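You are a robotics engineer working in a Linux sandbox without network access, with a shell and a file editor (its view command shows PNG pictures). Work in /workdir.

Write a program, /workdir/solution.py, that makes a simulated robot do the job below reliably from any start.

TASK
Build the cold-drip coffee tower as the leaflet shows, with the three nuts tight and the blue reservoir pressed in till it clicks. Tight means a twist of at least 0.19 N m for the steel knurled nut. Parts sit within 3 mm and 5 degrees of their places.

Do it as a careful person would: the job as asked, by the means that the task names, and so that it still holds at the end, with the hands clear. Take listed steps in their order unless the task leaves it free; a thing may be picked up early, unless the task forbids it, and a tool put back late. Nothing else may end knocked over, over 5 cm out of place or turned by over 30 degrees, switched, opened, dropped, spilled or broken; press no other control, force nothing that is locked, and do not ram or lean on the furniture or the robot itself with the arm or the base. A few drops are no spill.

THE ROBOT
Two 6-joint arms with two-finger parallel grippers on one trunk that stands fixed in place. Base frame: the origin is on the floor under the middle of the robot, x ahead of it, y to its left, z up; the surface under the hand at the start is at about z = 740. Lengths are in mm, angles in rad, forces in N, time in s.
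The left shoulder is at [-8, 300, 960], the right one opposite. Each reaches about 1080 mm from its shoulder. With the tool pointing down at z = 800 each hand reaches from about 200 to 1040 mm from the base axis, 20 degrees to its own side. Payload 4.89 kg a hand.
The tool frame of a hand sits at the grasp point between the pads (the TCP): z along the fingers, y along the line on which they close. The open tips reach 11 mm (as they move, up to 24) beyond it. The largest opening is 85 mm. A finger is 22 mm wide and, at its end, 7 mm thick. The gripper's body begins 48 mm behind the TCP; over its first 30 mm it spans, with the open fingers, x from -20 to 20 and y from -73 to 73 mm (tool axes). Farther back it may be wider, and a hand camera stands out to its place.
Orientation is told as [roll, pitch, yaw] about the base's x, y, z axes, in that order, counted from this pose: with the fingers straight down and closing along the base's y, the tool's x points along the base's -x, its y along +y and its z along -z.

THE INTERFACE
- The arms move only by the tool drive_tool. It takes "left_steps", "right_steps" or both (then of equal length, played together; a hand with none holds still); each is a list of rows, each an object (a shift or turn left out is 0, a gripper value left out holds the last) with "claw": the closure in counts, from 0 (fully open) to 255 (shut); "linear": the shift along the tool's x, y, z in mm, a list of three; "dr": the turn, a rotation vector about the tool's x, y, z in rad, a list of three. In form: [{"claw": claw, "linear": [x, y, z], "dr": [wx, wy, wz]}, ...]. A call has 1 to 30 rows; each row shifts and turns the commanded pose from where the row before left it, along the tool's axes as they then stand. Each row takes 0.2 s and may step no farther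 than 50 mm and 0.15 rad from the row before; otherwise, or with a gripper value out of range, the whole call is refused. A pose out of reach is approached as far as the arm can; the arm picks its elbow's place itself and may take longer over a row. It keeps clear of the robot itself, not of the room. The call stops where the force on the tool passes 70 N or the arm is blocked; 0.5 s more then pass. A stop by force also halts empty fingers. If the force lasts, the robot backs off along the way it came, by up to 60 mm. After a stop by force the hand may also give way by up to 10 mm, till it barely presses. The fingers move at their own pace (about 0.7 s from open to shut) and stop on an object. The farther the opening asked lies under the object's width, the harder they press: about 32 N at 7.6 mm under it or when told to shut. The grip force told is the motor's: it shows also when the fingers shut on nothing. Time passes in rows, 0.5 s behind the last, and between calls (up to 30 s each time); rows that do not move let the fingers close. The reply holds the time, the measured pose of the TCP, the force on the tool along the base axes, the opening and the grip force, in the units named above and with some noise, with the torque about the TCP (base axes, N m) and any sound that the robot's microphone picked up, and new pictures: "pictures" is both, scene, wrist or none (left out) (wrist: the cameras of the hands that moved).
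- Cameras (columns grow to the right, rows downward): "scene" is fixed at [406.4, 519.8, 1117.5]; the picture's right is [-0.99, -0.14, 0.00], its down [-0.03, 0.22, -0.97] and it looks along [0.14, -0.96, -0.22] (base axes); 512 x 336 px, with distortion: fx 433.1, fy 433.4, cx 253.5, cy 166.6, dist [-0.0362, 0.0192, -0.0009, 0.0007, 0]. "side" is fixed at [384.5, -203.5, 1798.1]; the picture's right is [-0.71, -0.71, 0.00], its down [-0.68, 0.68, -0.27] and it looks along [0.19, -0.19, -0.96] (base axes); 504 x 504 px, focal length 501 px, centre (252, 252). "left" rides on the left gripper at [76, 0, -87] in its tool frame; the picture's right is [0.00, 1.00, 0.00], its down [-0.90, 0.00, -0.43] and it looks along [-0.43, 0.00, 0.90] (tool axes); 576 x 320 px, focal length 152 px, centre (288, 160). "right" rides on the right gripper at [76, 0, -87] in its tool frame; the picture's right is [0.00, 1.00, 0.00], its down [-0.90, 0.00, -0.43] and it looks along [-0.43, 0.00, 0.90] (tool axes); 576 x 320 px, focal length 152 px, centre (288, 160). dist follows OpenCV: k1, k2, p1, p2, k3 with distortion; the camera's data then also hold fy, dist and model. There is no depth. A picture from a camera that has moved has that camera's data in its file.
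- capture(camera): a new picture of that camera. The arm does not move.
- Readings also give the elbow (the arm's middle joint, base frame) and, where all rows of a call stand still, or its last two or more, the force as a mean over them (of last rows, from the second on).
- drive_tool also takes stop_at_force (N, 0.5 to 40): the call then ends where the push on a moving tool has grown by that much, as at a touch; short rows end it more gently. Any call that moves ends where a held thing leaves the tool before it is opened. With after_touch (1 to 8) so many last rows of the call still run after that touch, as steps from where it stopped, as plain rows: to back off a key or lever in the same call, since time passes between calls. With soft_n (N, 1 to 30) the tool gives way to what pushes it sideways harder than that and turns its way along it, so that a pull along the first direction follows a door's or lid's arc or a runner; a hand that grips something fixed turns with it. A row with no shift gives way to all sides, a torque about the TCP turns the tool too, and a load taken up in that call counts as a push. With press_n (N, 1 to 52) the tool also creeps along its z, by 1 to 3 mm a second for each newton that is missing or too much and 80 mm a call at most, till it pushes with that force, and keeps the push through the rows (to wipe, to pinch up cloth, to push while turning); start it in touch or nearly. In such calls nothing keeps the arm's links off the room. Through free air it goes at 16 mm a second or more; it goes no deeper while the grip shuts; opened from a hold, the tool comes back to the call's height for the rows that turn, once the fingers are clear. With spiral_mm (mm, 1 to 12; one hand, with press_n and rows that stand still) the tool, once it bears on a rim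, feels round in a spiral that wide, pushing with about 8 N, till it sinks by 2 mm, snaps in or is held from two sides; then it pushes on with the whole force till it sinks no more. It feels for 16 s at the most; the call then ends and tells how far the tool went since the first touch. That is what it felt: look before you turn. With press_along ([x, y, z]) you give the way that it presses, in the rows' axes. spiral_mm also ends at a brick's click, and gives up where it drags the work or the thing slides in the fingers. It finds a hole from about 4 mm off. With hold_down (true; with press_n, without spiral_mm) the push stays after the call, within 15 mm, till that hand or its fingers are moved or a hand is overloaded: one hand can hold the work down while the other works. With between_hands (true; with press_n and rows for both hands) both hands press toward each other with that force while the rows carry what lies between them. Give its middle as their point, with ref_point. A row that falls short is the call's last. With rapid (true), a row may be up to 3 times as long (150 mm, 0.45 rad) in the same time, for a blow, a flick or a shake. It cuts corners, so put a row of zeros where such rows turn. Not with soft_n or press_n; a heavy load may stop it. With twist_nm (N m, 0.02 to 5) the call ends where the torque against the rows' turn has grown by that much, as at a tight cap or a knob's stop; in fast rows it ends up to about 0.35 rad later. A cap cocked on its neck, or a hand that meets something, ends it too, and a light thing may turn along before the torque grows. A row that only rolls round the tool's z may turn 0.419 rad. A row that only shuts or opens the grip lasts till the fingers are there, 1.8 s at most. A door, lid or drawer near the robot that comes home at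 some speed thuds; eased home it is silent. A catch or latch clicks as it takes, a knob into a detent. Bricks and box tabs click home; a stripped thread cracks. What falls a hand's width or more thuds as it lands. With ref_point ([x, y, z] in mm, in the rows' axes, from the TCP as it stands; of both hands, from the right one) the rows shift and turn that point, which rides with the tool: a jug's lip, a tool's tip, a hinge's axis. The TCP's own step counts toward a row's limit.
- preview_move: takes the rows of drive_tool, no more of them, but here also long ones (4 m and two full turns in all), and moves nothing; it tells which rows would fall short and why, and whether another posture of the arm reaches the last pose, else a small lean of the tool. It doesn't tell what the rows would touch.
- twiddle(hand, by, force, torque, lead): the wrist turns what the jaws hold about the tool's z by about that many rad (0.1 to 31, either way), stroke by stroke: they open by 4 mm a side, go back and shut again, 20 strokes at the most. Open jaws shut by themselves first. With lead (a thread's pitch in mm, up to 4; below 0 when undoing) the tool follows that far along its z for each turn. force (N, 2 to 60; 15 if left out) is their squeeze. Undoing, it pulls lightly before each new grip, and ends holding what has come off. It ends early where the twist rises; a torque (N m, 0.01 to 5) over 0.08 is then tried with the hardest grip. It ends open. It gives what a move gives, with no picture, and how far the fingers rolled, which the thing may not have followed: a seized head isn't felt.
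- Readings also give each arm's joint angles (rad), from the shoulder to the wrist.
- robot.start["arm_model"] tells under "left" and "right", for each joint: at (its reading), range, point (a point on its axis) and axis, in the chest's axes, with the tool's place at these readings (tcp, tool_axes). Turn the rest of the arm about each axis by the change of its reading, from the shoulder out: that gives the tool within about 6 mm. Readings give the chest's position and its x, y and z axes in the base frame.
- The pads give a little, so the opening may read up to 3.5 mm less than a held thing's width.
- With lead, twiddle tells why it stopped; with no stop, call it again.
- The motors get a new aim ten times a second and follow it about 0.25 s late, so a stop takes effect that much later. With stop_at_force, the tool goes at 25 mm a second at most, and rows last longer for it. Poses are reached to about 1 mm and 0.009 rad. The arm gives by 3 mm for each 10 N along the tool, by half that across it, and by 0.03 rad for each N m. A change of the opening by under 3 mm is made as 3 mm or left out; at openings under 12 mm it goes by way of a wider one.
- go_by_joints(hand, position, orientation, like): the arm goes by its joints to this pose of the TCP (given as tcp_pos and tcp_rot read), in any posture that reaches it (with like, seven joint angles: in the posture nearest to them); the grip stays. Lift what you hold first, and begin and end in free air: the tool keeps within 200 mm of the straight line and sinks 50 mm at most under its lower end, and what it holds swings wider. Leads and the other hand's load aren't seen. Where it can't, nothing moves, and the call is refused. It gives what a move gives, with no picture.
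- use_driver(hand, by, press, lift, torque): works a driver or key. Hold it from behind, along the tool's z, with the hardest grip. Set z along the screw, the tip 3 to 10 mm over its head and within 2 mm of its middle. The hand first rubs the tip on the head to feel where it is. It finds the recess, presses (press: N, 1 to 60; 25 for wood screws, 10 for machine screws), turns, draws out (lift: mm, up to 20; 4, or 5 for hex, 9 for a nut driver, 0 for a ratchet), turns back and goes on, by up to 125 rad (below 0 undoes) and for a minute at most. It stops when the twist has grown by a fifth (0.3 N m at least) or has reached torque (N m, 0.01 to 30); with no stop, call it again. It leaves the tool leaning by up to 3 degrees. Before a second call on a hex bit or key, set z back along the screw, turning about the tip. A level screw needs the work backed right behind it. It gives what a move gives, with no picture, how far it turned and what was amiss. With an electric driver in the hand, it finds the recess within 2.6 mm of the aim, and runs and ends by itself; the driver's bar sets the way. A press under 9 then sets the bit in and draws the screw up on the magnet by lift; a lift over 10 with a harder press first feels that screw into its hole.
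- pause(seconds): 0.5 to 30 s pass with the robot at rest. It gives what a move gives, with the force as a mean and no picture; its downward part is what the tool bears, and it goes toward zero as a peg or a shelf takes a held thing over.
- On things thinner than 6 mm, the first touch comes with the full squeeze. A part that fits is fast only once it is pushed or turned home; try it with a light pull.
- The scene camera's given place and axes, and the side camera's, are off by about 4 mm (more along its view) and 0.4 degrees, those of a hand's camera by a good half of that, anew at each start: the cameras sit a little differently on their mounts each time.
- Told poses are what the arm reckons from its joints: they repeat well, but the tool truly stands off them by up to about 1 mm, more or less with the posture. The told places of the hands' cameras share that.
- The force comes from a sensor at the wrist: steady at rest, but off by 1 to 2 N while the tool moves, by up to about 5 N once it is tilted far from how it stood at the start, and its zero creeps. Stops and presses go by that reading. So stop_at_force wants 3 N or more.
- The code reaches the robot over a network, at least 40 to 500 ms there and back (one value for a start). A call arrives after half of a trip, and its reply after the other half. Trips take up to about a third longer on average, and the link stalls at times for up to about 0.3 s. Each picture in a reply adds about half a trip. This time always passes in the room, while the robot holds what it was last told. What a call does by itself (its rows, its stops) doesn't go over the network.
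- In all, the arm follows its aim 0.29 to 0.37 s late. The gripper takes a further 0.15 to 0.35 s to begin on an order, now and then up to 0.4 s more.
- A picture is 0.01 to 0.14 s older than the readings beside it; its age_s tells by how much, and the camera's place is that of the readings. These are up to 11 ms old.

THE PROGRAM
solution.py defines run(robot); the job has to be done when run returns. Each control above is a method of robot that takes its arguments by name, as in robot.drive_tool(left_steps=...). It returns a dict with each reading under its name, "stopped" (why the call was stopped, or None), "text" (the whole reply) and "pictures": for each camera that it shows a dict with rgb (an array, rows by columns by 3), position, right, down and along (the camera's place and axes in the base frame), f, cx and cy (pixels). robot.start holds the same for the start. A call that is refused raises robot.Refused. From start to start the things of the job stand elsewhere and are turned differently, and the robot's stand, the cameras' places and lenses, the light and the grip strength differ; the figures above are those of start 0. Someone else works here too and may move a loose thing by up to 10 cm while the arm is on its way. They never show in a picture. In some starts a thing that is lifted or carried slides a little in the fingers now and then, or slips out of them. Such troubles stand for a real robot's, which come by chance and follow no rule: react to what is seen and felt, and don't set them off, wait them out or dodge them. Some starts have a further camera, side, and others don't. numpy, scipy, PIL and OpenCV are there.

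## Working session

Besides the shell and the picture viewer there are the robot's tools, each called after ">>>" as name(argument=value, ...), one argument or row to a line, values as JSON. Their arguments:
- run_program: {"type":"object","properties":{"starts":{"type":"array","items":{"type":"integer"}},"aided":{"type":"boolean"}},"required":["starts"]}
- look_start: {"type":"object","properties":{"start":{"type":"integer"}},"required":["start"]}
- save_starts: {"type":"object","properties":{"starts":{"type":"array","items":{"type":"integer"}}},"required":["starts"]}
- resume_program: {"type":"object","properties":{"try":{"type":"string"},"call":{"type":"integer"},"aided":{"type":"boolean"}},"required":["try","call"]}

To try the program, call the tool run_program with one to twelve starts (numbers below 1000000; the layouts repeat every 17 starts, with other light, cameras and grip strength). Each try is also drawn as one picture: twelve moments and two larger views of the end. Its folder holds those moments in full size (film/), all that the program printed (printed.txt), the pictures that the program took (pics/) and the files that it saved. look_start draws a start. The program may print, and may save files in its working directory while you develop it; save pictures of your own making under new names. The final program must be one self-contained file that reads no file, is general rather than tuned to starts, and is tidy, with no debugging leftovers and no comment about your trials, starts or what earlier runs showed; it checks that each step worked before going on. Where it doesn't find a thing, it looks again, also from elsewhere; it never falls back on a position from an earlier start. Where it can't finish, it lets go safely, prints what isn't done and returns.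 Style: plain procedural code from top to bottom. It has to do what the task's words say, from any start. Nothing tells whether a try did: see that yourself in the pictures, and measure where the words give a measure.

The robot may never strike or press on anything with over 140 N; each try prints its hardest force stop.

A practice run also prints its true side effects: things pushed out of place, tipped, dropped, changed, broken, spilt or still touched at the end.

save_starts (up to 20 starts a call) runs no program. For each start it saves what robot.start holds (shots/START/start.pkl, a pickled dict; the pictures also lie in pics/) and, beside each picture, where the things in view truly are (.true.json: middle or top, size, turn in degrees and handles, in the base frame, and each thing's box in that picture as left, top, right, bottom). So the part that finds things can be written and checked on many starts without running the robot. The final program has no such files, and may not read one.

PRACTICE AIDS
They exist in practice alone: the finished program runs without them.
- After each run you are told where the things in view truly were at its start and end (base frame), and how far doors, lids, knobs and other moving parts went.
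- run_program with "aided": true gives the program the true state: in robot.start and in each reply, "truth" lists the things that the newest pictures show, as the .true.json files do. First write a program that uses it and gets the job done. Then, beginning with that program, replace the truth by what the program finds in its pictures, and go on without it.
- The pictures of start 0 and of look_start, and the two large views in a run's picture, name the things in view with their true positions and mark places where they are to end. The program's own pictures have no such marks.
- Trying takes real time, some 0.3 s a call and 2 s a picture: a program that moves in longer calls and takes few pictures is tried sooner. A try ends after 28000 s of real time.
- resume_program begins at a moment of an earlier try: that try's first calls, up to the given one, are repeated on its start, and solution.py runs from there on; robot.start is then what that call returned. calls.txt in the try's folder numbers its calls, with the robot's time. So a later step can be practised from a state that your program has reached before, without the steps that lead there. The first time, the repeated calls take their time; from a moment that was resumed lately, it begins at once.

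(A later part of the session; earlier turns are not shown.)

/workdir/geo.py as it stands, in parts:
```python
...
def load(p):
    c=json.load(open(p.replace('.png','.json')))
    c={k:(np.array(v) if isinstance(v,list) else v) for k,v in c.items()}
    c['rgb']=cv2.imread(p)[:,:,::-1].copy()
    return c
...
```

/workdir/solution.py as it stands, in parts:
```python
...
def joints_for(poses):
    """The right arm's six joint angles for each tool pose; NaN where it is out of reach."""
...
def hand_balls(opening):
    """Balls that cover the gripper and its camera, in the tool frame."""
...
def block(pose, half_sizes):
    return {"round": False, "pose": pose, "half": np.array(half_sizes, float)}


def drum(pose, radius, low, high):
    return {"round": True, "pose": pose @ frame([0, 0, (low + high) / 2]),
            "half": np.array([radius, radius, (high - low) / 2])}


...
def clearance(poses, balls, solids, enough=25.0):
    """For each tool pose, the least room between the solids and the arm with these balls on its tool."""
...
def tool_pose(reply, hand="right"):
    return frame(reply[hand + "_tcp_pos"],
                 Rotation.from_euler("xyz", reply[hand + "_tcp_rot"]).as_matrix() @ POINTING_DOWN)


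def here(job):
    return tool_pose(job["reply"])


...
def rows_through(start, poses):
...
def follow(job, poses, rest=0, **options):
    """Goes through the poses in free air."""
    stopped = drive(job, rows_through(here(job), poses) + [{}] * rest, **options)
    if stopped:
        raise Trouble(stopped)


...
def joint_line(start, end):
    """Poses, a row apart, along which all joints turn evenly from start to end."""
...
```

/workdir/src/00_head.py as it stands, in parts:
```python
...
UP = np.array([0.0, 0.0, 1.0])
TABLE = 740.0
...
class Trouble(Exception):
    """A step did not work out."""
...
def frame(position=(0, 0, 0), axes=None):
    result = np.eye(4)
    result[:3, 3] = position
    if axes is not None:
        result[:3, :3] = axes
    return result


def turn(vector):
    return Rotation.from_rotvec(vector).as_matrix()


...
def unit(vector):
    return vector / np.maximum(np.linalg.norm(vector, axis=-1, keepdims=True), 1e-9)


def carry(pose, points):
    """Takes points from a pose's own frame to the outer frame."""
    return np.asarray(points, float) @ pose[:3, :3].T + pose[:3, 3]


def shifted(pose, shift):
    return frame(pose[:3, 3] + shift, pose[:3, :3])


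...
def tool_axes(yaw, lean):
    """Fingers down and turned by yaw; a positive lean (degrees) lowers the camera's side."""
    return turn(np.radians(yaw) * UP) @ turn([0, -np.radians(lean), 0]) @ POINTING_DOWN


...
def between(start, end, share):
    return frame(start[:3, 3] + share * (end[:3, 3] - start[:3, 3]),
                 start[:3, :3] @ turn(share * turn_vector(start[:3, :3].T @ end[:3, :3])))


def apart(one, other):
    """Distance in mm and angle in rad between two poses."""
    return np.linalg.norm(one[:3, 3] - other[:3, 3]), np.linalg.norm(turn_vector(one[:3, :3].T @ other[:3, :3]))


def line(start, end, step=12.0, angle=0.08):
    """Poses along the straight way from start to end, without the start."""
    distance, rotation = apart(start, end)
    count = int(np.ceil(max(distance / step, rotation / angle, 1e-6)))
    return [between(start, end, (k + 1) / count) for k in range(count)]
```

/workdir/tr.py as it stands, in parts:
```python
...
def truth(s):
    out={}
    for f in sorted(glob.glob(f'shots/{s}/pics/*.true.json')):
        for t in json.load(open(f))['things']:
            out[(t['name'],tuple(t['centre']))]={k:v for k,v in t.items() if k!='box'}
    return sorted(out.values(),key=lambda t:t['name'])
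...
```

```bash
cd /workdir && cat src/10_arm.py src/20_move.py
```

```text
# ---------------------------------------------------------------- the arm's shape and reach

SHOULDER = np.array([60.0, -420.0, 960.0])
UPPER_ARM, FOREARM, WRIST_SIDE, WRIST_LINK, HAND = 425.0, 392.0, 134.0, 100.0, 242.0
JOINT_LOW = np.array([-2.6, -1.5, 0.3, -1.05, 0.25, -2.98])
JOINT_HIGH = np.array([1.5, 1.85, 2.72, 4.6, 2.89, 2.98])


def joints_for(poses):
    """The right arm's six joint angles for each tool pose; NaN where it is out of reach."""
    poses = np.reshape(poses, (-1, 4, 4))
    x, z = poses[:, :3, 0], poses[:, :3, 2]
    wrist = poses[:, :3, 3] - HAND * z - SHOULDER
    with np.errstate(invalid="ignore"):
        pan = np.arctan2(wrist[:, 1], wrist[:, 0]) - np.arcsin(WRIST_SIDE / np.hypot(wrist[:, 0], wrist[:, 1]))
        out = np.stack([np.cos(pan), np.sin(pan), 0 * pan], 1)
        side = np.cross(UP, out)
        link = unit(np.cross(z, side))
        end = wrist - WRIST_LINK * link
        reach, height = (end * out).sum(1), end[:, 2]
        elbow = np.arccos((reach ** 2 + height ** 2 - UPPER_ARM ** 2 - FOREARM ** 2) / (2 * UPPER_ARM * FOREARM))
        lift = np.arctan2(reach, height) - np.arctan2(FOREARM * np.sin(elbow), UPPER_ARM + FOREARM * np.cos(elbow))
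        pitch = lift + elbow - np.arctan2(-link[:, 2], (link * out).sum(1))
        swing = np.arccos((z * side).sum(1))
        roll = np.arctan2((x * np.cross(link, z)).sum(1), -(x * link).sum(1))
        joints = np.stack([pan, lift, elbow, pitch, swing, roll], 1)
        good = ((joints >= JOINT_LOW) & (joints <= JOINT_HIGH)).all(1) & ((wrist * out).sum(1) > 90) & (reach > 60)
    joints[~good] = np.nan
    return joints


def arm_points(joints):
    """Elbow, forearm's end, the wrist's two bends, the arm's sideways axis and the tool poses for rows of angles."""
    pan, lift, elbow, pitch, swing, roll = np.reshape(joints, (-1, 6)).T[:, :, None]
    out = np.concatenate([np.cos(pan), np.sin(pan), 0 * pan], 1)
    side = np.cross(UP, out)
    bend = SHOULDER + 7 * side + UPPER_ARM * (np.sin(lift) * out + np.cos(lift) * UP)
    end = bend + FOREARM * (np.sin(lift + elbow) * out + np.cos(lift + elbow) * UP)
    link = np.cos(lift + elbow - pitch) * out - np.sin(lift + elbow - pitch) * UP
    knuckle = end + (WRIST_SIDE - 7) * side
    wrist = knuckle + WRIST_LINK * link
    z = np.sin(swing) * np.cross(side, link) + np.cos(swing) * side
    x = -np.cos(roll) * link + np.sin(roll) * np.cross(link, z)
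    poses = np.tile(np.eye(4), (len(x), 1, 1))
    poses[:, :3] = np.stack([x, np.cross(z, x), z, wrist + HAND * z], 2)
    return bend, end, knuckle, wrist, side, poses


def arm_balls(joints):
    """Balls (x, y, z, radius) that cover the arm's links with a margin."""
    bend, end, knuckle, wrist, side, poses = arm_points(joints)
    link, z = unit(wrist - knuckle), poses[:, :3, 2]
    rods = [(bend, bend + 140 * side, 72, 3), (bend, end, 52, 12), (end - 20 * side, knuckle, 52, 6),
            (knuckle - 10 * link, wrist + 10 * link, 52, 5), (wrist - 20 * z, wrist + 60 * z, 48, 4)]
    balls = [np.c_[a + share * (b - a), np.full(len(a), radius)]
             for a, b, radius, count in rods for share in np.linspace(0, 1, count)]
    return np.stack(balls, 1)


def finger_tip(opening):
    """How far the finger tips reach beyond the TCP."""
    return np.sqrt(57.15 ** 2 - (opening / 2 - 5.5) ** 2) - 32.9


def box_balls(low, high, radius, step):
    """Balls along the faces of a box, inside it."""
    ticks = [np.linspace(a + radius, b - radius, int(np.ceil(max(b - a - 2 * radius, 0) / step)) + 1)
             for a, b in zip(low, high)]
    grid = np.stack(np.meshgrid(*ticks, indexing="ij"), -1).reshape(-1, 3)
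    grid = grid[((grid == grid.min(0)) | (grid == grid.max(0))).any(1)]
    return np.c_[grid, np.full(len(grid), radius)]


def link_balls(start, end, half_width):
    """Balls for a flat finger link that runs between two (y, z) points."""
    count = int(np.hypot(*np.subtract(end, start)) / 6) + 2
    return np.array([[x, y, z, 7.0] for y, z in np.linspace(start, end, count) for x in (6 - half_width, half_width - 6)])


def hand_balls(opening):
    """Balls that cover the gripper and its camera, in the tool frame."""
    pad, tip = opening / 2, finger_tip(opening)
    crank = 0.8 * (1 - opening / 85) - 0.12
    knuckle, heel = (pad + 7.7, tip - 47), (pad + 28, tip - 53)
    crank_end = (31 + 32 * np.cos(crank), -86 + 32 * np.sin(crank))
    finger = np.concatenate([
        box_balls((-11, pad, tip - 37.5), (11, pad + 7.4, tip), 1.0, 5.5),
        box_balls((-8, pad + 7.5, tip - 44), (8, pad + 13.5, tip - 4.5), 3.0, 6),
        link_balls(knuckle, heel, 14), link_balls(heel, crank_end, 14), link_balls(crank_end, (31, -86), 8),
        link_balls(knuckle, (13.2, -80), 17), link_balls((13.2, -72), (13.2, -80), 20),
        link_balls((0, -56), (15, -56), 12), link_balls((15, -56), (36, -85), 12)])
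    camera = box_balls((-15, -15, -15), (15, 15, 15), 4.0, 8)
    camera[:, :3] = camera[:, :3] @ turn([0, -0.444, 0]).T + [82.5, 0, -101]
    ring = [[31 * np.cos(a), 31 * np.sin(a), z, 9.0] for a in np.linspace(0, 2 * np.pi, 20, False) for z in (-110, -122)]
    trunk = [[0, 0, z, 41.0] for z in (-142, -155, -170)]
    stalk = [[x, 0, -147 + 0.47 * x, 8.0] for x in (42, 50, 58, 66)]
    return np.concatenate([finger, finger * [1, -1, 1, 1], camera, ring, trunk, stalk,
                           box_balls((-55, -18, -126), (-29, 18, -86), 3.0, 7)])


def block(pose, half_sizes):
    return {"round": False, "pose": pose, "half": np.array(half_sizes, float)}


def drum(pose, radius, low, high):
    return {"round": True, "pose": pose @ frame([0, 0, (low + high) / 2]),
            "half": np.array([radius, radius, (high - low) / 2])}


def distance_to(solid, points):
    local = np.abs((points - solid["pose"][:3, 3]) @ solid["pose"][:3, :3])
    if solid["round"]:
        over = np.stack([np.hypot(local[..., 0], local[..., 1]), local[..., 2]], -1) - solid["half"][1:]
    else:
        over = local - solid["half"]
    return np.linalg.norm(np.maximum(over, 0), axis=-1) + np.minimum(over.max(-1), 0)


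def clearance(poses, balls, solids, enough=25.0):
    """For each tool pose, the least room between the solids and the arm with these balls on its tool."""
    poses = np.reshape(poses, (-1, 4, 4))
    joints = joints_for(poses)
    good = ~np.isnan(joints[:, 0])
    result = np.full(len(poses), -99.0)
    if not good.any():
        return result
    poses, arm = poses[good], arm_balls(joints[good])
    hand = balls[:, :3] @ poses[:, :3, :3].transpose(0, 2, 1) + poses[:, None, :3, 3]
    middle = (balls[:, :3].min(0) + balls[:, :3].max(0)) / 2
    size = (np.linalg.norm(balls[:, :3] - middle, axis=1) + balls[:, 3]).max()
    middles = poses[:, :3, :3] @ middle + poses[:, :3, 3]
    room = np.full(len(poses), enough)
    for solid in solids:
        room = np.minimum(room, (distance_to(solid, arm[..., :3]) - arm[..., 3]).min(1))
        near = (distance_to(solid, middles) - size < room) & (room > -15)
        if near.any():
            room[near] = np.minimum(room[near], (distance_to(solid, hand[near]) - balls[:, 3]).min(1))
    result[good] = room
    return result


# ---------------------------------------------------------------- moving

def tool_pose(reply, hand="right"):
    return frame(reply[hand + "_tcp_pos"],
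                 Rotation.from_euler("xyz", reply[hand + "_tcp_rot"]).as_matrix() @ POINTING_DOWN)


def here(job):
    return tool_pose(job["reply"])


def force(job):
    return np.array(job["reply"].get("right_mean force", job["reply"]["right_force"]), float)


def gap(job):
    return job["reply"]["right_finger_gap"]


def claw_for(opening):
    return int(np.clip(round(255 * (1 - opening / 85)), 0, 255))


def rows_through(start, poses):
    rows = []
    for pose in poses:
        step = np.linalg.inv(start) @ pose
        rows.append({"linear": step[:3, 3].tolist(), "dr": turn_vector(step[:3, :3]).tolist()})
        start = pose
    return rows


def drive(job, rows, **options):
    """Plays rows on the right arm, in as many calls as they need, and tells why they were stopped, if they were."""
    for first in range(0, len(rows), 30):
        last = first + 30 >= len(rows)
        chosen = {name: value for name, value in options.items() if last or name != "pictures"}
        job["reply"] = job["robot"].drive_tool(right_steps=rows[first:first + 30], **chosen)
        if job["reply"]["stopped"]:
            break
    return job["reply"]["stopped"]


def follow(job, poses, rest=0, **options):
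    """Goes through the poses in free air."""
    stopped = drive(job, rows_through(here(job), poses) + [{}] * rest, **options)
    if stopped:
        raise Trouble(stopped)


def move(job, goal, step=45.0, rest=0, **options):
    follow(job, line(here(job), goal, step, 0.14), rest, **options)


def settle(job, goal, within=0.4):
    """Corrects what is left over between the measured pose and the goal."""
    for _ in range(3):
        distance, angle = apart(here(job), goal)
        if distance < within and angle < within / 80:
            break
        move(job, goal, 10, rest=1)


def set_opening(job, opening):
    drive(job, [{"claw": claw_for(opening)}])


def joint_line(start, end):
    """Poses, a row apart, along which all joints turn evenly from start to end."""
    first, last = joints_for([start, end])
    if np.isnan(first + last).any():
        return None
    fine = arm_points(np.linspace(first, last, 21))[-1]
    steps = np.array([apart(a, b) for a, b in zip(fine, fine[1:])])
    count = int(np.ceil(20 * max((steps / [42, 0.135]).max(), 1e-6)))
    return list(arm_points(np.linspace(first, last, count + 1))[-1][1:-1]) + [end]
```

```bash
cd /workdir && cat geo.py base.py tr.py fing.py; ls runs | head -50; ls v
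```

```text
import numpy as np, json, cv2
def load(p):
    c=json.load(open(p.replace('.png','.json')))
    c={k:(np.array(v) if isinstance(v,list) else v) for k,v in c.items()}
    c['rgb']=cv2.imread(p)[:,:,::-1].copy()
    return c
def ray(c,u,v):
    return c['along']+c['right']*(u-c['cx'])/c['f']+c['down']*(v-c['cy'])/c.get('fy',c['f'])
def onz(c,u,v,z):
    d=ray(c,u,v); return c['position']+d*(z-c['position'][2])/d[2]
def proj(c,P):
    d=np.asarray(P,float)-c['position']; z=d@c['along']
    return np.stack([c['cx']+c['f']*(d@c['right'])/z,c['cy']+c.get('fy',c['f'])*(d@c['down'])/z],-1)
def tri(obs):
    A=np.zeros((3,3));b=np.zeros(3)
    for c,u,v in obs:
        d=ray(c,u,v);d/=np.linalg.norm(d);M=np.eye(3)-np.outer(d,d);A+=M;b+=M@c['position']
    return np.linalg.solve(A,b)
def projd(c,P):
    d=np.asarray(P,float)-c['position']; z=d@c['along']
    x=(d@c['right'])/z;y=(d@c['down'])/z
    if 'dist' in c:
        k1,k2,p1,p2,k3=c['dist'];r=x*x+y*y;g=1+k1*r+k2*r*r+k3*r**3
        x,y=x*g+2*p1*x*y+p2*(r+2*x*x),y*g+p1*(r+2*y*y)+2*p2*x*y
    return np.stack([c['cx']+c['f']*x,c['cy']+c.get('fy',c['f'])*y],-1)
def rectify(c,o,a,b,ra,rb,s=4,grid=10,gain=1.5,off=0.5):
    A,B=np.meshgrid(np.arange(ra[0],ra[1],1/s),np.arange(rb[0],rb[1],1/s))
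    uv=projd(c,np.array(o,float)+A[...,None]*np.array(a,float)+B[...,None]*np.array(b,float)).astype(np.float32)-off
    im=cv2.remap(c['rgb'][:,:,::-1].copy(),uv[...,0],uv[...,1],cv2.INTER_CUBIC)
    im=cv2.convertScaleAbs(im,alpha=gain)
    if grid:
        for x in range(int(np.ceil(ra[0]/grid))*grid,ra[1],grid):
            for y in range(int(np.ceil(rb[0]/grid))*grid,rb[1],grid):
                cv2.circle(im,(int((x-ra[0])*s),int((y-rb[0])*s)),1,(0,0,255) if x==0 or y==0 else (0,255,0),-1)
            if x%(2*grid)==0: cv2.putText(im,str(x),(int((x-ra[0])*s)-8,12),0,.4,(255,255,0),1)
        for y in range(int(np.ceil(rb[0]/grid))*grid,rb[1],grid):
            if y%(2*grid)==0: cv2.putText(im,str(y),(0,int((y-rb[0])*s)+4),0,.4,(255,255,0),1)
    return im
import numpy as np, cv2, pickle, time
from scipy.spatial.transform import Rotation as Rot
R0=np.diag([-1.,1,-1])
def rot(rpy): return Rot.from_euler('xyz',rpy).as_matrix()@R0
def rpy(R): return Rot.from_matrix(R@R0).as_euler('xyz')
class Arm:
    def __init__(s,robot,hand,r=None):
        s.robot=robot;s.h=hand;s.r=r or robot.start;s.sync()
    def sync(s):
        s.p=np.array(s.r[s.h+'_tcp_pos'],float);s.R=rot(s.r[s.h+'_tcp_rot'])
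    def rows(s,p,R,step=45,turn=0.14,claw=None):
        p=np.array(p,float)
        rv=Rot.from_matrix(s.R.T@R).as_rotvec()
        n=max(1,int(np.ceil(max(np.linalg.norm(p-s.p)/step,np.linalg.norm(rv)/turn))))
        out=[];Rc=s.R
        for i in range(n):
            row={'linear':(Rc.T@(p-s.p)/n).tolist(),'dr':(rv/n).tolist()}
            if claw is not None: row['claw']=claw
            out.append(row);Rc=Rc@Rot.from_rotvec(rv/n).as_matrix()
        s.p=p;s.R=R
        return out
    def drive(s,rows,**k):
        while len(rows)>30:
            s.r=s.robot.drive_tool(**{s.h+'_steps':rows[:30]});rows=rows[30:]
        s.r=s.robot.drive_tool(**{s.h+'_steps':rows},**k)
        if s.r['stopped']: print('STOPPED',s.r['stopped']); s.sync()
        return s.r
    def go(s,p,R=None,step=45,turn=0.14,claw=None,**k):
        return s.drive(s.rows(p,s.R if R is None else R,step,turn,claw),**k)
    def show(s,tag=''):
        r=s.r;h=s.h
        print(tag,'t',r['time'],'cmd',np.round(s.p,1),'pos',r[h+'_tcp_pos'],r[h+'_tcp_rot'],'F',r[h+'_force'],'M',r[h+'_moment'],'gap',r[h+'_finger_gap'],r[h+'_grip_force'],r['stopped'])
import json,glob,pickle,sys
def truth(s):
    out={}
    for f in sorted(glob.glob(f'shots/{s}/pics/*.true.json')):
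        for t in json.load(open(f))['things']:
            out[(t['name'],tuple(t['centre']))]={k:v for k,v in t.items() if k!='box'}
    return sorted(out.values(),key=lambda t:t['name'])
if __name__=='__main__':
    for s in map(int,sys.argv[1:]):
        d=pickle.load(open(f'shots/{s}/start.pkl','rb'))
        print('==',s,d['left_tcp_pos'],d['right_tcp_pos'],d['right_tcp_rot'],list(d['pictures']),d['chest position'])
        for t in truth(s):
            if t['name']!='copper sleeve' : print('  ',*[v for v in t.values()])
import numpy as np, cv2, pickle
from scipy.spatial.transform import Rotation as Rot
from scipy.optimize import least_squares
from scipy.ndimage import map_coordinates, gaussian_filter
np.set_printoptions(precision=2,suppress=True,linewidth=200)
M=np.array([[0,-0.9029,-0.4298],[1,0,0],[0,-0.4298,0.9029]]);C0=np.array([75.75,0,-87.1]);F=151.9
def proj(P,d):
    R=M@Rot.from_rotvec(d[3:6]/1000).as_matrix();q=(P-C0-d[:3])@R
    return q[...,:2]/q[...,2:]*F+[288,160]
ba=pickle.load(open('ba.pkl','rb'))
# dark side is on the left of travel (image coordinates) for the right half
L=[((342.3,207),(357.3,239),0,-11),((342.8,185.5),(340.9,197),1,42.6),((323,259.6),(310,259.6),2,-50),((364.3,247),(352,276),0,17),((391.5,308),(398.5,270),0,17),
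   ((408,272),(427,308),0,-12),((505,302.3),(453,243.5),0,13),((415,232.5),(405,230),0,7),((382.5,215.3),(375.5,204.7),0,7)]
d0=np.r_[0,0,-1,ba[0]]
def lift(uv,ax,val):
    R=M@Rot.from_rotvec(d0[3:]/1000).as_matrix();r=R@np.r_[(np.array(uv)-[288,160])/F,1];c=C0+d0[:3]
    return c+r*(val-c[ax])/r[ax]
E=np.array([[lift(a,ax,v),lift(b,ax,v)] for a,b,ax,v in L]);E0=E.copy()
def pts(E):
    B=np.concatenate([E,(E*[1,-1,1])[:,::-1]]);t=np.linspace(0,1,7)[None,:,None]
    return B[:,:1]*(1-t)+B[:,1:]*t
def normals(uv):
    t=uv[:,-1]-uv[:,0];t/=np.linalg.norm(t,axis=1)[:,None];return np.stack([-t[:,1],t[:,0]],1)[:,None]
def measure(g,E,d,rng):
    uv=proj(pts(E),d);n=normals(uv);s=np.arange(-rng,rng+.01,.1)
    q=uv[:,:,None]+n[:,:,None]*s[:,None]-.5
    p=map_coordinates(g,[q[...,1],q[...,0]],order=3,mode='nearest')
    gr=np.gradient(p,axis=-1)/(p+20)**.0
    return uv+n*s[gr.argmax(-1)][...,None]
G=[]
for s in range(17):
    pics,tr=pickle.load(open(f'data/survey{s}.pkl','rb'))
    G.append(gaussian_filter(np.mean([c['rgb'].mean(2) for c in pics],0),.7))
def res1(E,d,Q):
    uv=proj(pts(E),d);n=normals(uv);return (((Q-uv[:,:1])*n).sum(-1)-d[6]).ravel()
SD=np.array([2,2,2,3,3,3,.3])
def fit1(g,E):
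    d=np.zeros(7)
    for rng in (12,4,2):
        Q=measure(g,E,d,rng)
        d=least_squares(lambda x:np.r_[res1(E,x,Q)/.25,x/SD],d,loss='soft_l1').x
    return d,Q
for it in range(3):
    D,Qs=zip(*[fit1(g,E) for g in G]);D=np.array(D)
    def res(x):
        e=x[:54].reshape(9,2,3);D=x[54:].reshape(17,7)
        r=[res1(e,D[s],Qs[s])/.25 for s in range(17)]+[(D[s,3:6]-ba[s])/.7 for s in range(17)]+[(D[:,:3]/2).ravel(),D[:,6]/.2,(e-E0).ravel()/3]
        r+=[(e[0,:,0]+11)/.1,(e[0,:,1]-42.6)/.1,(e[1,:,1]-42.6)/.1,[(e[1,0,2]-e[1,1,2])/.1]]
        return np.concatenate(r)
    r=least_squares(res,np.r_[E.ravel(),D.ravel()],loss='soft_l1');E=r.x[:54].reshape(9,2,3);DJ=r.x[54:].reshape(17,7)
    print(np.median(abs(r.fun[:17*126]))*.25)
print(E.reshape(9,6));print(DJ.mean(0),DJ.std(0))
D=np.array([fit1(g,E)[0] for g in G]);print(np.c_[DJ,D-DJ]);print((D[:,3:6]-np.array([ba[s] for s in range(17)])).std(0))
print(np.array([res1(E,DJ[s],Qs[s]).reshape(18,7).mean(1) for s in range(17)]).mean(0))
pickle.dump((E,DJ),open('fing.pkl','wb'))
002_start3
003_start0
004_start0
005_start0
005_start1
006_start10
006_start11
006_start12
006_start13
006_start2
006_start3
006_start4
006_start5
006_start6
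006_start7
006_start8
006_start9
007_start14
007_start15
007_start16
a.png
b.png
s0_left.png
s0_right.png
s0_scene.png
s0_side.png
scenes.png
sides0.png
sides1.png
```

View /workdir/v/s0_scene.png

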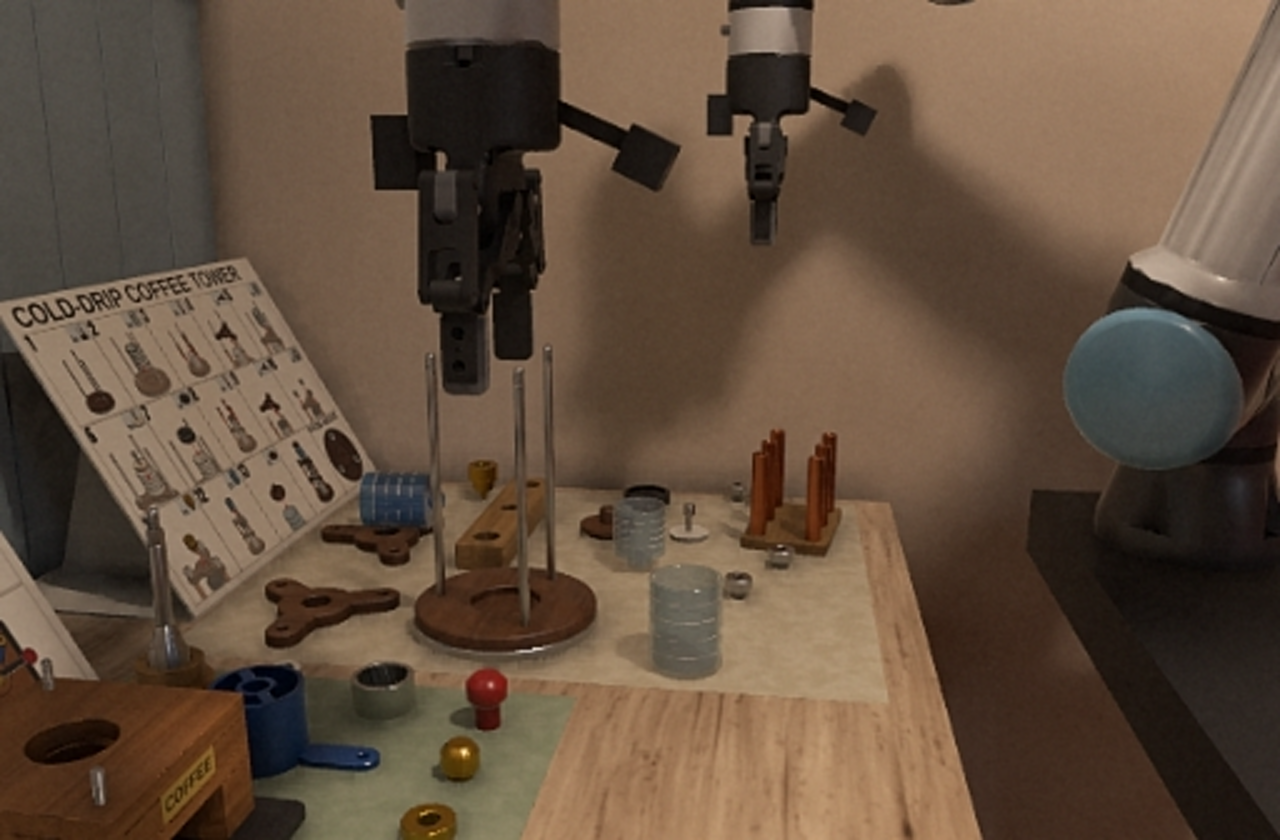

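```bash
cd /workdir && cat runs/004_start0/calls.txt | head -70; ls runs/004_start0/pics | head -80; python3 tr.py 0; cat shots/0/pics/*side*.true.json | head -c 1500
```

```text
1 2.0 s drive_tool
2 5.4 s drive_tool
3 7.2 s drive_tool
4 9.1 s drive_tool
5 10.8 s drive_tool
6 14.3 s drive_tool
7 17.6 s drive_tool
8 19.6 s drive_tool
9 21.1 s drive_tool
10 22.4 s drive_tool
11 23.9 s drive_tool
12 25.3 s drive_tool
13 26.8 s drive_tool
14 28.5 s drive_tool
15 30.0 s drive_tool
16 31.4 s drive_tool
17 33.1 s drive_tool
18 35.0 s drive_tool
19 37.1 s drive_tool
20 38.1 s drive_tool
21 39.2 s drive_tool
22 41.3 s drive_tool
23 43.1 s drive_tool
24 44.3 s drive_tool
25 46.0 s drive_tool
26 47.5 s drive_tool
27 49.1 s drive_tool
28 50.6 s drive_tool
29 51.8 s drive_tool
30 53.2 s drive_tool
31 54.5 s drive_tool
32 56.0 s drive_tool
33 57.5 s drive_tool
34 58.8 s drive_tool
35 60.3 s drive_tool
36 61.9 s drive_tool
37 63.4 s drive_tool
38 64.6 s drive_tool
39 66.0 s drive_tool
40 67.5 s drive_tool
41 68.7 s drive_tool
42 70.7 s drive_tool
43 72.8 s drive_tool
44 74.6 s drive_tool
45 76.2 s drive_tool
46 78.2 s drive_tool
47 80.3 s drive_tool
000_left.json
000_left.png
000_right.json
000_right.png
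000_scene.json
000_scene.png
000_side.json
000_side.png
001_scene.json
001_scene.png
002_scene.json
002_scene.png
003_left.json
003_left.png
003_scene.json
003_scene.png
004_left.json
004_left.png
004_scene.json
004_scene.png
005_left.json
005_left.png
005_scene.json
005_scene.png
006_scene.json
006_scene.png
007_scene.json
007_scene.png
027_right.json
027_right.png
030_right.json
030_right.png
034_right.json
034_right.png
038_right.json
038_right.png
042_right.json
042_right.png
045_right.json
045_right.png
049_right.json
049_right.png
052_right.json
052_right.png
053_right.json
053_right.png
054_right.json
054_right.png
056_right.json
056_right.png
057_right.json
057_right.png
== 0 [560.2, -16.5, 1018.9] [434.1, -493.5, 1054.4] [-0.002, 0.0, 0.0] ['scene', 'right', 'left', 'side'] [-0.0, 0.0, 959.9]
   black drip spreader [558.0, -622.0, 749.0] [52.0, 52.0, 18.0] -128.0 0 [740.0, 758.0]
   brass dripper [745.0, -620.0, 761.0] [34.0, 34.0, 42.0] 59.0 0 [740.0, 782.0]
   coffee carafe [478.0, -241.0, 776.0] [56.0, 56.0, 72.0] -156.0 0 [740.0, 812.0]
   grounds cylinder [541.0, -438.0, 771.0] [50.0, 50.0, 62.0] -109.0 0 [740.0, 802.0]
   steel knurled nut [460.0, -659.0, 749.0] [25.0, 25.0, 19.0] 174.0 0 [740.0, 759.0]
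   steel knurled nut [445.0, -380.0, 749.0] [25.0, 25.0, 19.0] 60.0 0 [740.0, 759.0]
   three-armed plate [799.0, -274.0, 746.0] [125.0, 112.0, 12.0] -4.0 0 [740.0, 752.0]
   three-armed plate [816.0, -467.0, 746.0] [125.0, 112.0, 12.0] -92.0 0 [740.0, 752.0]
   walnut reservoir cover [586.0, -529.0, 754.0] [58.0, 58.0, 28.0] -72.0 0 [740.0, 768.0]
   white stone filter [503.0, -530.0, 757.0] [41.0, 41.0, 35.0] -71.0 0 [740.0, 775.0]
{"time_s": 0.0, "things": [{"name": "coffee carafe", "centre": [478.0, -241.0, 776.0], "size": [56.0, 56.0, 72.0], "yaw": -156.0, "tilt": 0, "foot_top_z": [740.0, 812.0], "box": [217, 328, 246, 360]}, {"name": "copper sleeve", "centre": [377.0, -506.0, 794.0], "size": [16.0, 16.0, 84.0], "yaw": -100.0, "tilt": 0, "foot_top_z": [752.0, 836.0], "box": [352, 277, 368, 293]}, {"name": "copper sleeve", "centre": [370.0, -553.0, 794.0], "size": [16.0, 16.0, 84.0], "yaw": -100.0, "tilt": 0, "foot_top_z": [752.0, 836.0], "box": [369, 264, 386, 280]}, {"name": "copper sleeve", "centre": [362.0, -599.0, 794.0], "size": [16.0, 16.0, 84.0], "yaw": -100.0, "tilt": 0, "foot_top_z": [752.0, 836.0], "box": [386, 251, 402, 268]}, {"name": "three-armed plate", "centre": [799.0, -274.0, 746.0], "size": [125.0, 112.0, 12.0], "yaw": -4.0, "tilt": 0, "foot_top_z": [740.0, 752.0], "box": [120, 197, 177, 250]}, {"name": "copper sleeve", "centre": [432.0, -516.0, 794.0], "size": [16.0, 16.0, 84.0], "yaw": -100.0, "tilt": 0, "foot_top_z": [752.0, 836.0], "box": [336, 256, 350, 273]}, {"name": "copper sleeve", "centre": [424.0, -562.0, 794.0], "size": [16.0, 16.0, 84.0], "yaw": -100.0, "tilt": 0, "foot_top_z": [752.0, 836.0], "box": [353, 242, 369, 260]}, {"name": "copper sleeve", "centre": [416.0, -608.0, 794.0], "size": [16.0, 16.0, 84.0], "yaw": -100.0, "tilt": 0,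 "foot_top_z": [752.0, 836.0], "box": [370, 233, 387, 248]}, {"name": "three-armed plate", "centre": [816.0, -467.0, 746.0], "size": [125.
```

```bash
cd /workdir && python3 -c "
import cv2,numpy as np
ims=[cv2.imread(f'runs/004_start0/pics/{n}_right.png')[:230,100:476] for n in ['027','030','034','038','042','045','049','052','057']]
ims=[cv2.convertScaleAbs(cv2.resize(i,None,fx=1.6,fy=1.6,interpolation=cv2.INTER_CUBIC),alpha=1.4) for i in ims]
cv2.imwrite('v/a.png',np.vstack([np.hstack(ims[i:i+3]) for i in (0,3,6)]))
"; ls runs/003_start0/pics runs/002_start3/pics | head -80
```

```text
runs/002_start3/pics:
000_left.json
000_left.png
000_right.json
000_right.png
000_scene.json
000_scene.png
000_side.json
000_side.png

runs/003_start0/pics:
000_left.json
000_left.png
000_right.json
000_right.png
000_scene.json
000_scene.png
000_side.json
000_side.png
003_right.json
003_right.png
005_right.json
005_right.png
006_right.json
006_right.png
007_right.json
007_right.png
009_right.json
009_right.png
010_right.json
010_right.png
011_right.json
011_right.png
012_right.json
012_right.png
014_right.json
014_right.png
015_right.json
015_right.png
016_right.json
016_right.png
017_right.json
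017_right.png
019_right.json
019_right.png
019_scene.json
019_scene.png
```

View /workdir/v/a.png

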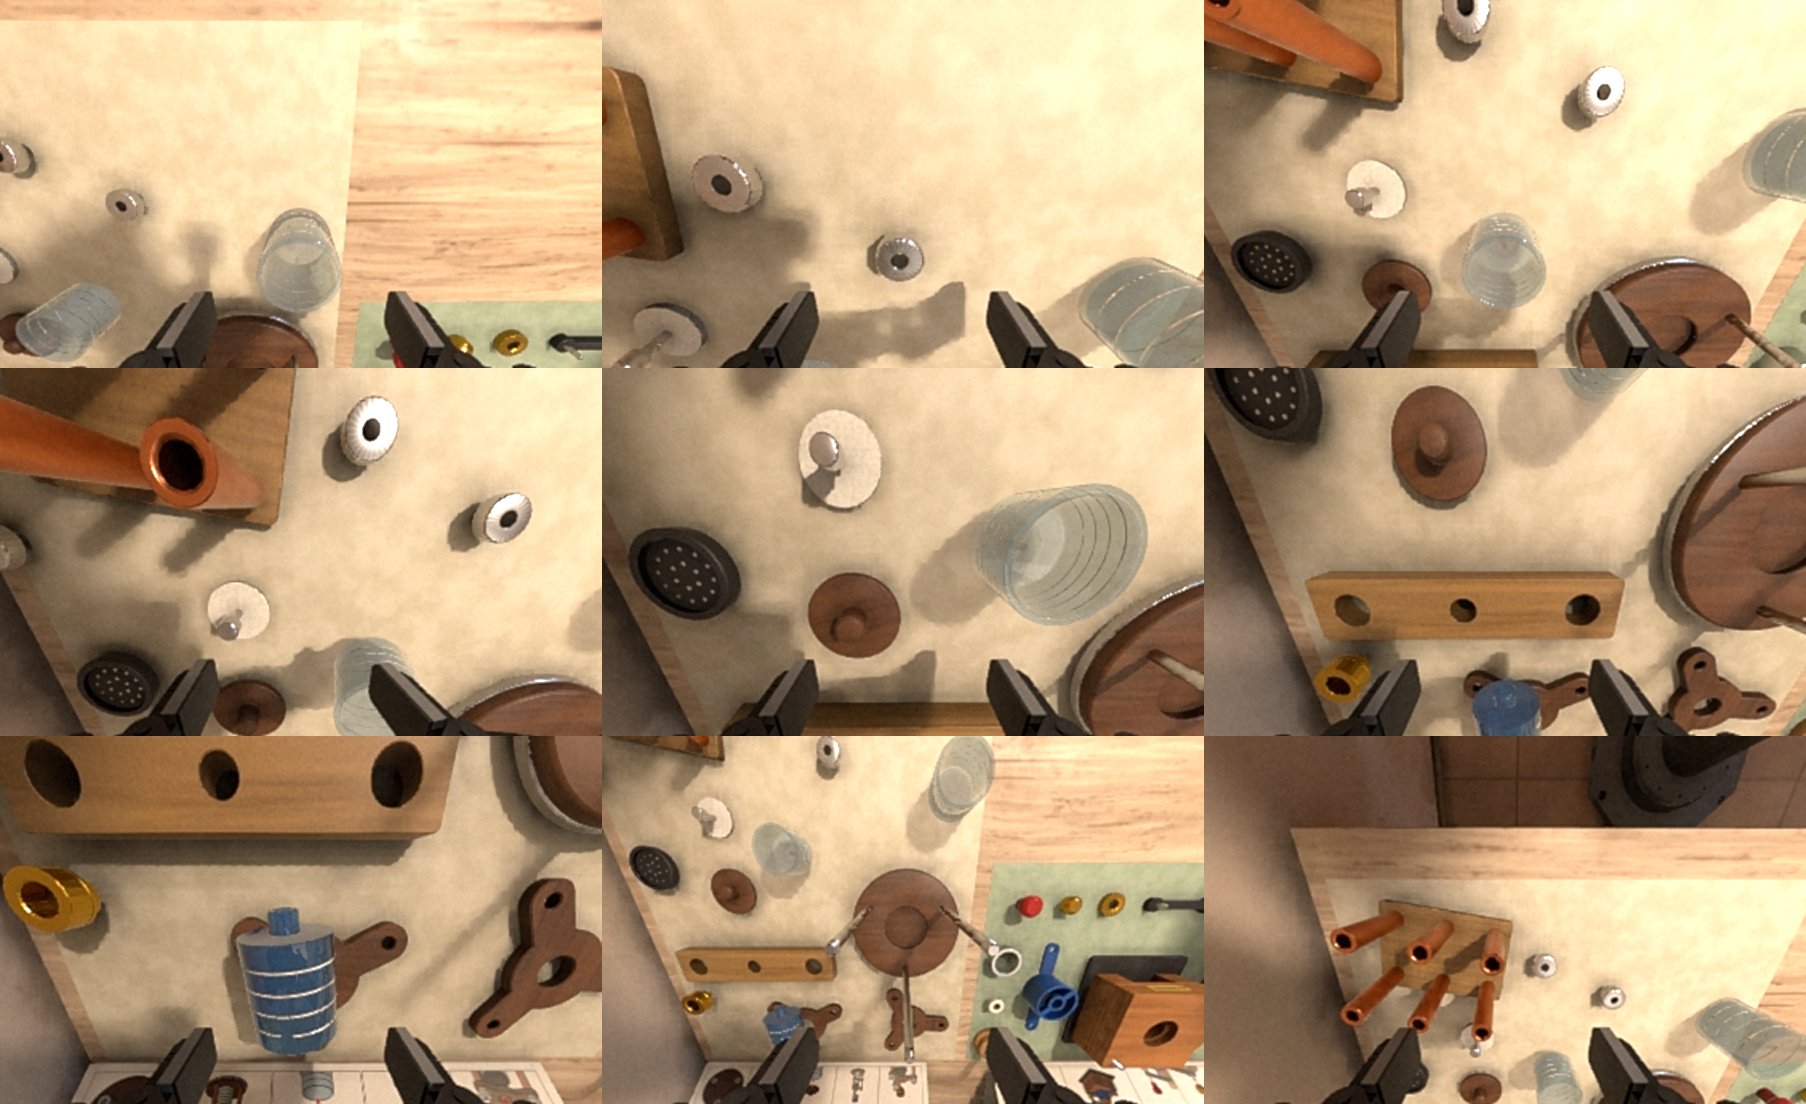

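```bash
cd /workdir && cat > src/25_route.py <<'EOF'
def passes(poses, balls, solids, room):
    return poses is not None and clearance(poses[::3], balls, solids, room + 1).min() >= room \
        and clearance(poses, balls, solids, room + 1).min() >= room


def finely(start, poses):
    """The same way with poses close enough together for a check of clearance."""
    return [between(a, b, share) for a, b in zip([start] + poses, poses) for share in (1 / 3, 2 / 3, 1)]


def find_route(start, goal, balls, solids, room=12.0):
    """The shortest clear way over a net of stopovers; its links are checked only when they are wanted."""
    end_rooms = np.minimum(clearance([start, goal], balls, solids, room) - 0.5, room)
    stops = [shifted(end, height * UP - back * end[:3, 2]) for end in (start, goal)
             for height, back in ((30, 0), (70, 0), (0, 50), (130, 0), (70, 70), (220, 0), (320, 0))]
    random = np.random.default_rng(0)
    for count in (12, 60, 200):
        for _ in range(count):
            middle = between(start, goal, random.uniform(0, 1))
            axes = middle[:3, :3] @ turn(random.normal(0, 0.35, 3))
            stops.append(frame(middle[:3, 3] + random.normal([0, 40, 130], 80),
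                               axes if random.uniform() < 0.6 else tool_axes(random.uniform(-120, 120), 0)))
        nodes = [start, goal] + [pose for pose, free in zip(stops, clearance(stops, balls, solids)) if free > room + 2]
        angles, places = joints_for(nodes), np.array(nodes)[:, :3, 3]
        if np.isnan(angles).any():
            return None
        cost = np.linalg.norm(places[:, None] - places, axis=2) + 150 * np.abs(angles[:, None] - angles).max(2) + 30
        links = {}
        for _ in range(3 * count + 40):
            before = dijkstra(cost, indices=0, return_predecessors=True)[1]
            if before[1] < 0:
                break
            chain = [1]
            while chain[0] != 0:
                chain.insert(0, before[chain[0]])
            for a, b in zip(chain, chain[1:]):
                if (a, b) not in links:
                    way = joint_line(nodes[a], nodes[b])
                    fine = finely(nodes[a], way)
                    wanted = np.full(len(fine), room)
                    for end in {a, b} & {0, 1}:
                        away = np.array([np.dot(apart(pose, nodes[end]), [1, 100]) for pose in fine])
                        wanted = np.minimum(wanted, end_rooms[end] + 0.15 * np.maximum(away - 10, 0))
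                    if (clearance(fine, balls, solids, room + 1) < wanted).any():
                        cost[a, b] = cost[b, a] = 0
                        break
                    links[a, b] = way
            else:
                return [links[link] for link in zip(chain, chain[1:])]
    return None


def travel(job, goal, rest=0, **options):
    """Goes to the goal round everything that is known to stand in the way."""
    legs = find_route(here(job), goal, carried_balls(job), solids_of(job))
    if legs is None:
        raise Trouble("no clear way")
    poses = [pose for leg in legs for pose in leg + leg[-1:]]
    follow(job, poses[:-1], rest, **options)


EOF
sed -i 's/^from scipy.spatial.transform import Rotation/from scipy.sparse.csgraph import dijkstra\nfrom scipy.spatial.transform import Rotation/' src/00_head.py
cat > dev_geo.py <<'EOF'
import pickle, sys, time
sys.path.insert(0,'/workdir')
import tr
def carried_balls(job): return hand_balls(85)
def solids_of(job): return job['solids']
def dev_world(s, T):
    T=np.r_[T,0.]
    S=[block(frame(T+[150,0,TABLE-100]),[510,900,100]), block(frame(T+[0,-500,1000]),[2000,100,1000]),
       block(frame(T+[258,-170,TABLE],turn([0,0.465,0]))@frame([20,0,155]),[22,215,160]),
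       block(frame(T+[220,420,TABLE]),[260,300,170]), block(frame([0,0,400]),[180,600,400]),
       drum(frame(T+[0,0,TABLE]),78,0,24), block(frame(T+[55,-225,TABLE]),[30,120,24])]
    for a in np.radians([0,120,240]): S.append(drum(frame(T+[55*np.cos(a),55*np.sin(a),TABLE]),8,0,236))
    for t in tr.truth(s):
        S.append(drum(frame(np.r_[t['centre'][:2],0]),t['size'][0]/2+(20 if 'sleeve' in t['name'] else 8 if 'plate' in t['name'] else 0)*(1),740,t['foot_top_z'][1]))
    return S
def eye(pose): return carry(pose,[75.75,0,-87.1])
def view_pose(job,target,lean,dist,yaws,cam_z=None,up=10):
    best=None
    for d in dist:
        P=[]
        for yaw in yaws:
            A=tool_axes(yaw,lean)
            look=A@turn([0,-0.444,0])@UP
            h=unit(look*[1,1,0])
            c=np.array(target)-d*h; c[2]=cam_z
            P.append(frame(c-A@[75.75,0,-87.1],A))
        r=clearance(P,hand_balls(85),job['solids'])
        if r.max()>5: return P[int(np.argmax(r))],d,yaws[int(np.argmax(r))]
    return None,None,None
def run(robot):
    job={'robot':robot,'reply':robot.start}
    L=tool_pose(robot.start,'left')
    a=frame([L[0,3],L[1,3],1100],L[:3,:3]); b=frame([450,350,1100],L[:3,:3])
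    robot.drive_tool(left_steps=rows_through(L,line(L,a,45)+line(a,b,45)))
    job['solids']=dev_world(0,(633,-297))+[drum(frame([800,-470,740]),55,0,70),drum(frame([478,-350,740]),1,0,1)]
    job['solids'].append(drum(frame([418,-450,740]),25,0,20))
    out=[]
    T=np.array([633,-297,740.])
    todo=[('carafe',[478,-241,740]),('cylinder',[541,-438,740]),('nut',[445,-380,740]),('filter',[503,-530,740]),('cover',[586,-529,740]),('spreader',[558,-622,740]),('dripper',[745,-620,740]),('res',[800,-470,740]),('base',T),('bar',[688,-520,740]),('rack',[400,-557,740]),('plate',[799,-274,740])]
    for name,p in todo:
        for lean,cz in ((45,775),(30,800),(20,830)):
            goal,d,yaw=view_pose(job,p,lean,range(60,220,10),list(range(-170,180,10)),cz)
            if goal is None: print(name,lean,'none'); continue
            t=time.time()
            try: travel(job,goal,rest=2,pictures='wrist')
            except Trouble as e: print(name,e); continue
            print(name,lean,cz,d,yaw,apart(here(job),goal),job['reply']['time'],time.time()-t)
            out.append((name,job['reply']['pictures']['right'],here(job)))
    for cz,lean in ((960,60),(990,40),(880,60)):
      for yaws in (range(-20,21,10),range(-80,-39,10),range(40,81,10)):
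        goal,d,yaw=view_pose(job,T,lean,range(90,260,10),list(yaws),cz)
        if goal is None: continue
        try: travel(job,goal,rest=2,pictures='wrist')
        except Trouble as e: print(e); continue
        print('rods',lean,cz,d,yaw,apart(here(job),goal))
        out.append(('rods',job['reply']['pictures']['right'],here(job)))
    pickle.dump(out,open('geo0.pkl','wb'))
EOF
./mk dev_geo.py
cat > fake.py <<'EOF'
# kinematic stand-in for the robot, for offline checks
import numpy as np, pickle
from scipy.spatial.transform import Rotation as Rot
class Fake:
    def __init__(s,n,S):
        s.S=S;s.start=pickle.load(open(f'/workdir/shots/{n}/start.pkl','rb'));s.p=S.tool_pose(s.start);s.t=0;s.gap=85.2
    def drive_tool(s,right_steps=(),left_steps=(),**k):
        for r in right_steps:
            assert np.linalg.norm(r.get('linear',[0,0,0]))<=50 and np.linalg.norm(r.get('dr',[0,0,0]))<=.15,r
            s.p=s.p@s.S.frame(r.get('linear',[0,0,0]),s.S.turn(r.get('dr',[0,0,0])));s.t+=.2
        r=dict(s.start);r.update(right_tcp_pos=s.p[:3,3].tolist(),right_tcp_rot=Rot.from_matrix(s.p[:3,:3]@s.S.POINTING_DOWN).as_euler('xyz').tolist(),stopped=None,time=s.t)
        return r
EOF
cd /tmp && time python3 -c "
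import sys; sys.path.insert(0,'/workdir')
import os; os.chdir('/workdir')
import solution as S, fake
S.run(fake.Fake(0,S))"; rm -f /workdir/geo0.pkl
```

```text
carafe 45 775 120 -10 (np.float64(4.2537719614005497e-13), np.float64(1.6921775335615461e-16)) 3.600000000000001 0.1029825210571289
carafe 30 800 130 -120 (np.float64(1.3716235698681947e-12), np.float64(5.429072308165868e-16)) 9.399999999999999 0.39049482345581055
carafe 20 830 60 -150 (np.float64(1.6077746776921858e-13), np.float64(6.176656523008356e-16)) 11.99999999999999 0.09878730773925781
cylinder 45 775 120 -60 (np.float64(7.562525010854455e-13), np.float64(8.45840987255607e-16)) 16.99999999999997 0.42154812812805176
cylinder 30 800 120 140 (np.float64(8.583168022676943e-13), np.float64(4.703032766638879e-16)) 24.999999999999943 0.7500872611999512
cylinder 20 830 60 30 (np.float64(8.217757735338274e-13), np.float64(1.0502579646124025e-15)) 29.999999999999925 0.3908522129058838
nut 45 775 60 -30 (np.float64(8.769375552072638e-13), np.float64(4.2850934983613106e-16)) 33.99999999999994 0.3767116069793701
nut 30 800 60 -30 (np.float64(2.1268859807002749e-13), np.float64(8.81413879871749e-17)) 35.19999999999996 0.023150205612182617
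nut 20 830 60 -10 (np.float64(0.0), np.float64(1.1022723879197721e-16)) 36.199999999999974 0.015388011932373047
filter 45 none
filter 30 800 90 -170 (np.float64(6.355287432313019e-13), np.float64(3.321163045767647e-16)) 42.80000000000007 0.567028284072876
filter 20 830 80 -170 (np.float64(1.9691137908567693e-13), np.float64(3.7031034299483034e-16)) 43.60000000000008 0.01721024513244629
cover 45 none
cover 30 800 60 -100 (np.float64(9.97597952322408e-13), np.float64(6.635365166850699e-16)) 47.20000000000013 0.12194275856018066
cover 20 830 60 0 (np.float64(2.5421149729252077e-13), np.float64(7.364523258910756e-16)) 51.20000000000019 0.13733887672424316
spreader 45 775 80 -140 (np.float64(1.004054964406333e-12), np.float64(1.1901503320690066e-15)) 57.20000000000027 0.26251912117004395
spreader 30 800 60 -90 (np.float64(1.0294781007061621e-12), np.float64(4.651472022517184e-16)) 60.40000000000032 0.06880068778991699
spreader 20 830 80 -80 (np.float64(1.6077746776921858e-13), np.float64(1.6051465781240843e-15)) 61.20000000000033 0.01604604721069336
dripper 45 775 60 -90 (np.float64(5.684341886080801e-13), np.float64(6.392322413498524e-16)) 64.60000000000038 0.08565807342529297
dripper 30 800 80 -70 (np.float64(4.823324033076557e-13), np.float64(4.280301865201545e-16)) 66.80000000000041 0.039327383041381836
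dripper 20 830 140 -130 (np.float64(4.0990372275064023e-13), np.float64(1.7283269723640392e-15)) 70.00000000000045 0.05242490768432617
res 45 none
res 30 800 170 0 (np.float64(9.646648066153113e-13), np.float64(1.4526914560498945e-15)) 75.80000000000054 0.25304722785949707
res 20 830 160 0 (np.float64(4.721768995590352e-13), np.float64(3.953753526955838e-16)) 77.20000000000056 0.034085750579833984
base 45 none
base 30 800 200 100 (np.float64(3.8131724593878115e-13), np.float64(9.40960472097536e-16)) 82.00000000000063 0.3050520420074463
base 20 830 190 30 (np.float64(7.710616481660131e-13), np.float64(1.0893452003085185e-15)) 86.40000000000069 0.4075765609741211
bar 45 none
bar 30 800 60 -90 (np.float64(4.0990372275064023e-13), np.float64(1.1606646370865544e-15)) 92.40000000000077 0.7427480220794678
bar 20 830 60 -90 (np.float64(1.6077746776921858e-13), np.float64(1.331447189900951e-16)) 93.20000000000078 0.013239622116088867
rack 45 775 210 -100 (np.float64(1.3547350235754703e-12), np.float64(1.9972725031038767e-15)) 97.60000000000085 0.3287315368652344
rack 30 800 200 -170 (np.float64(7.008127344043915e-13), np.float64(6.152211343802169e-16)) 101.6000000000009 0.197767972946167
rack 20 830 190 -170 (np.float64(1.1368683772161603e-13), np.float64(8.795618578530398e-17)) 102.40000000000092 0.016561508178710938
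plate 45 none
plate 30 none
plate 20 830 60 -160 (np.float64(3.770565843246231e-13), np.float64(3.4734587074371185e-16)) 106.00000000000097 0.13699698448181152
rods 60 960 90 0 (np.float64(1.40277764776932e-12), np.float64(5.803216266156721e-16))
rods 60 960 110 -60 (np.float64(6.749782009500175e-13), np.float64(5.157724999168735e-16))
rods 60 960 110 60 (np.float64(4.823324033076557e-13), np.float64(1.0425830599907612e-15))
rods 40 990 90 0 (np.float64(8.658131612109979e-13), np.float64(1.0697826319320445e-15))
rods 40 990 120 -60 (np.float64(2.5421149729252077e-13), np.float64(5.935730977874072e-16))
rods 40 990 120 60 (np.float64(1.1495870021551971e-12), np.float64(1.0443574187277756e-15))
rods 60 880 170 0 (np.float64(7.958078640513122e-13), np.float64(4.487935521127099e-16))
rods 60 880 140 -40 (np.float64(5.712692894303979e-13), np.float64(3.662006384622401e-16))
rods 60 880 140 80 (np.float64(7.30166935833559e-13), np.float64(1.4127341784234378e-15))
real	0m22.064s
user	0m21.438s
sys	0m0.748s
```

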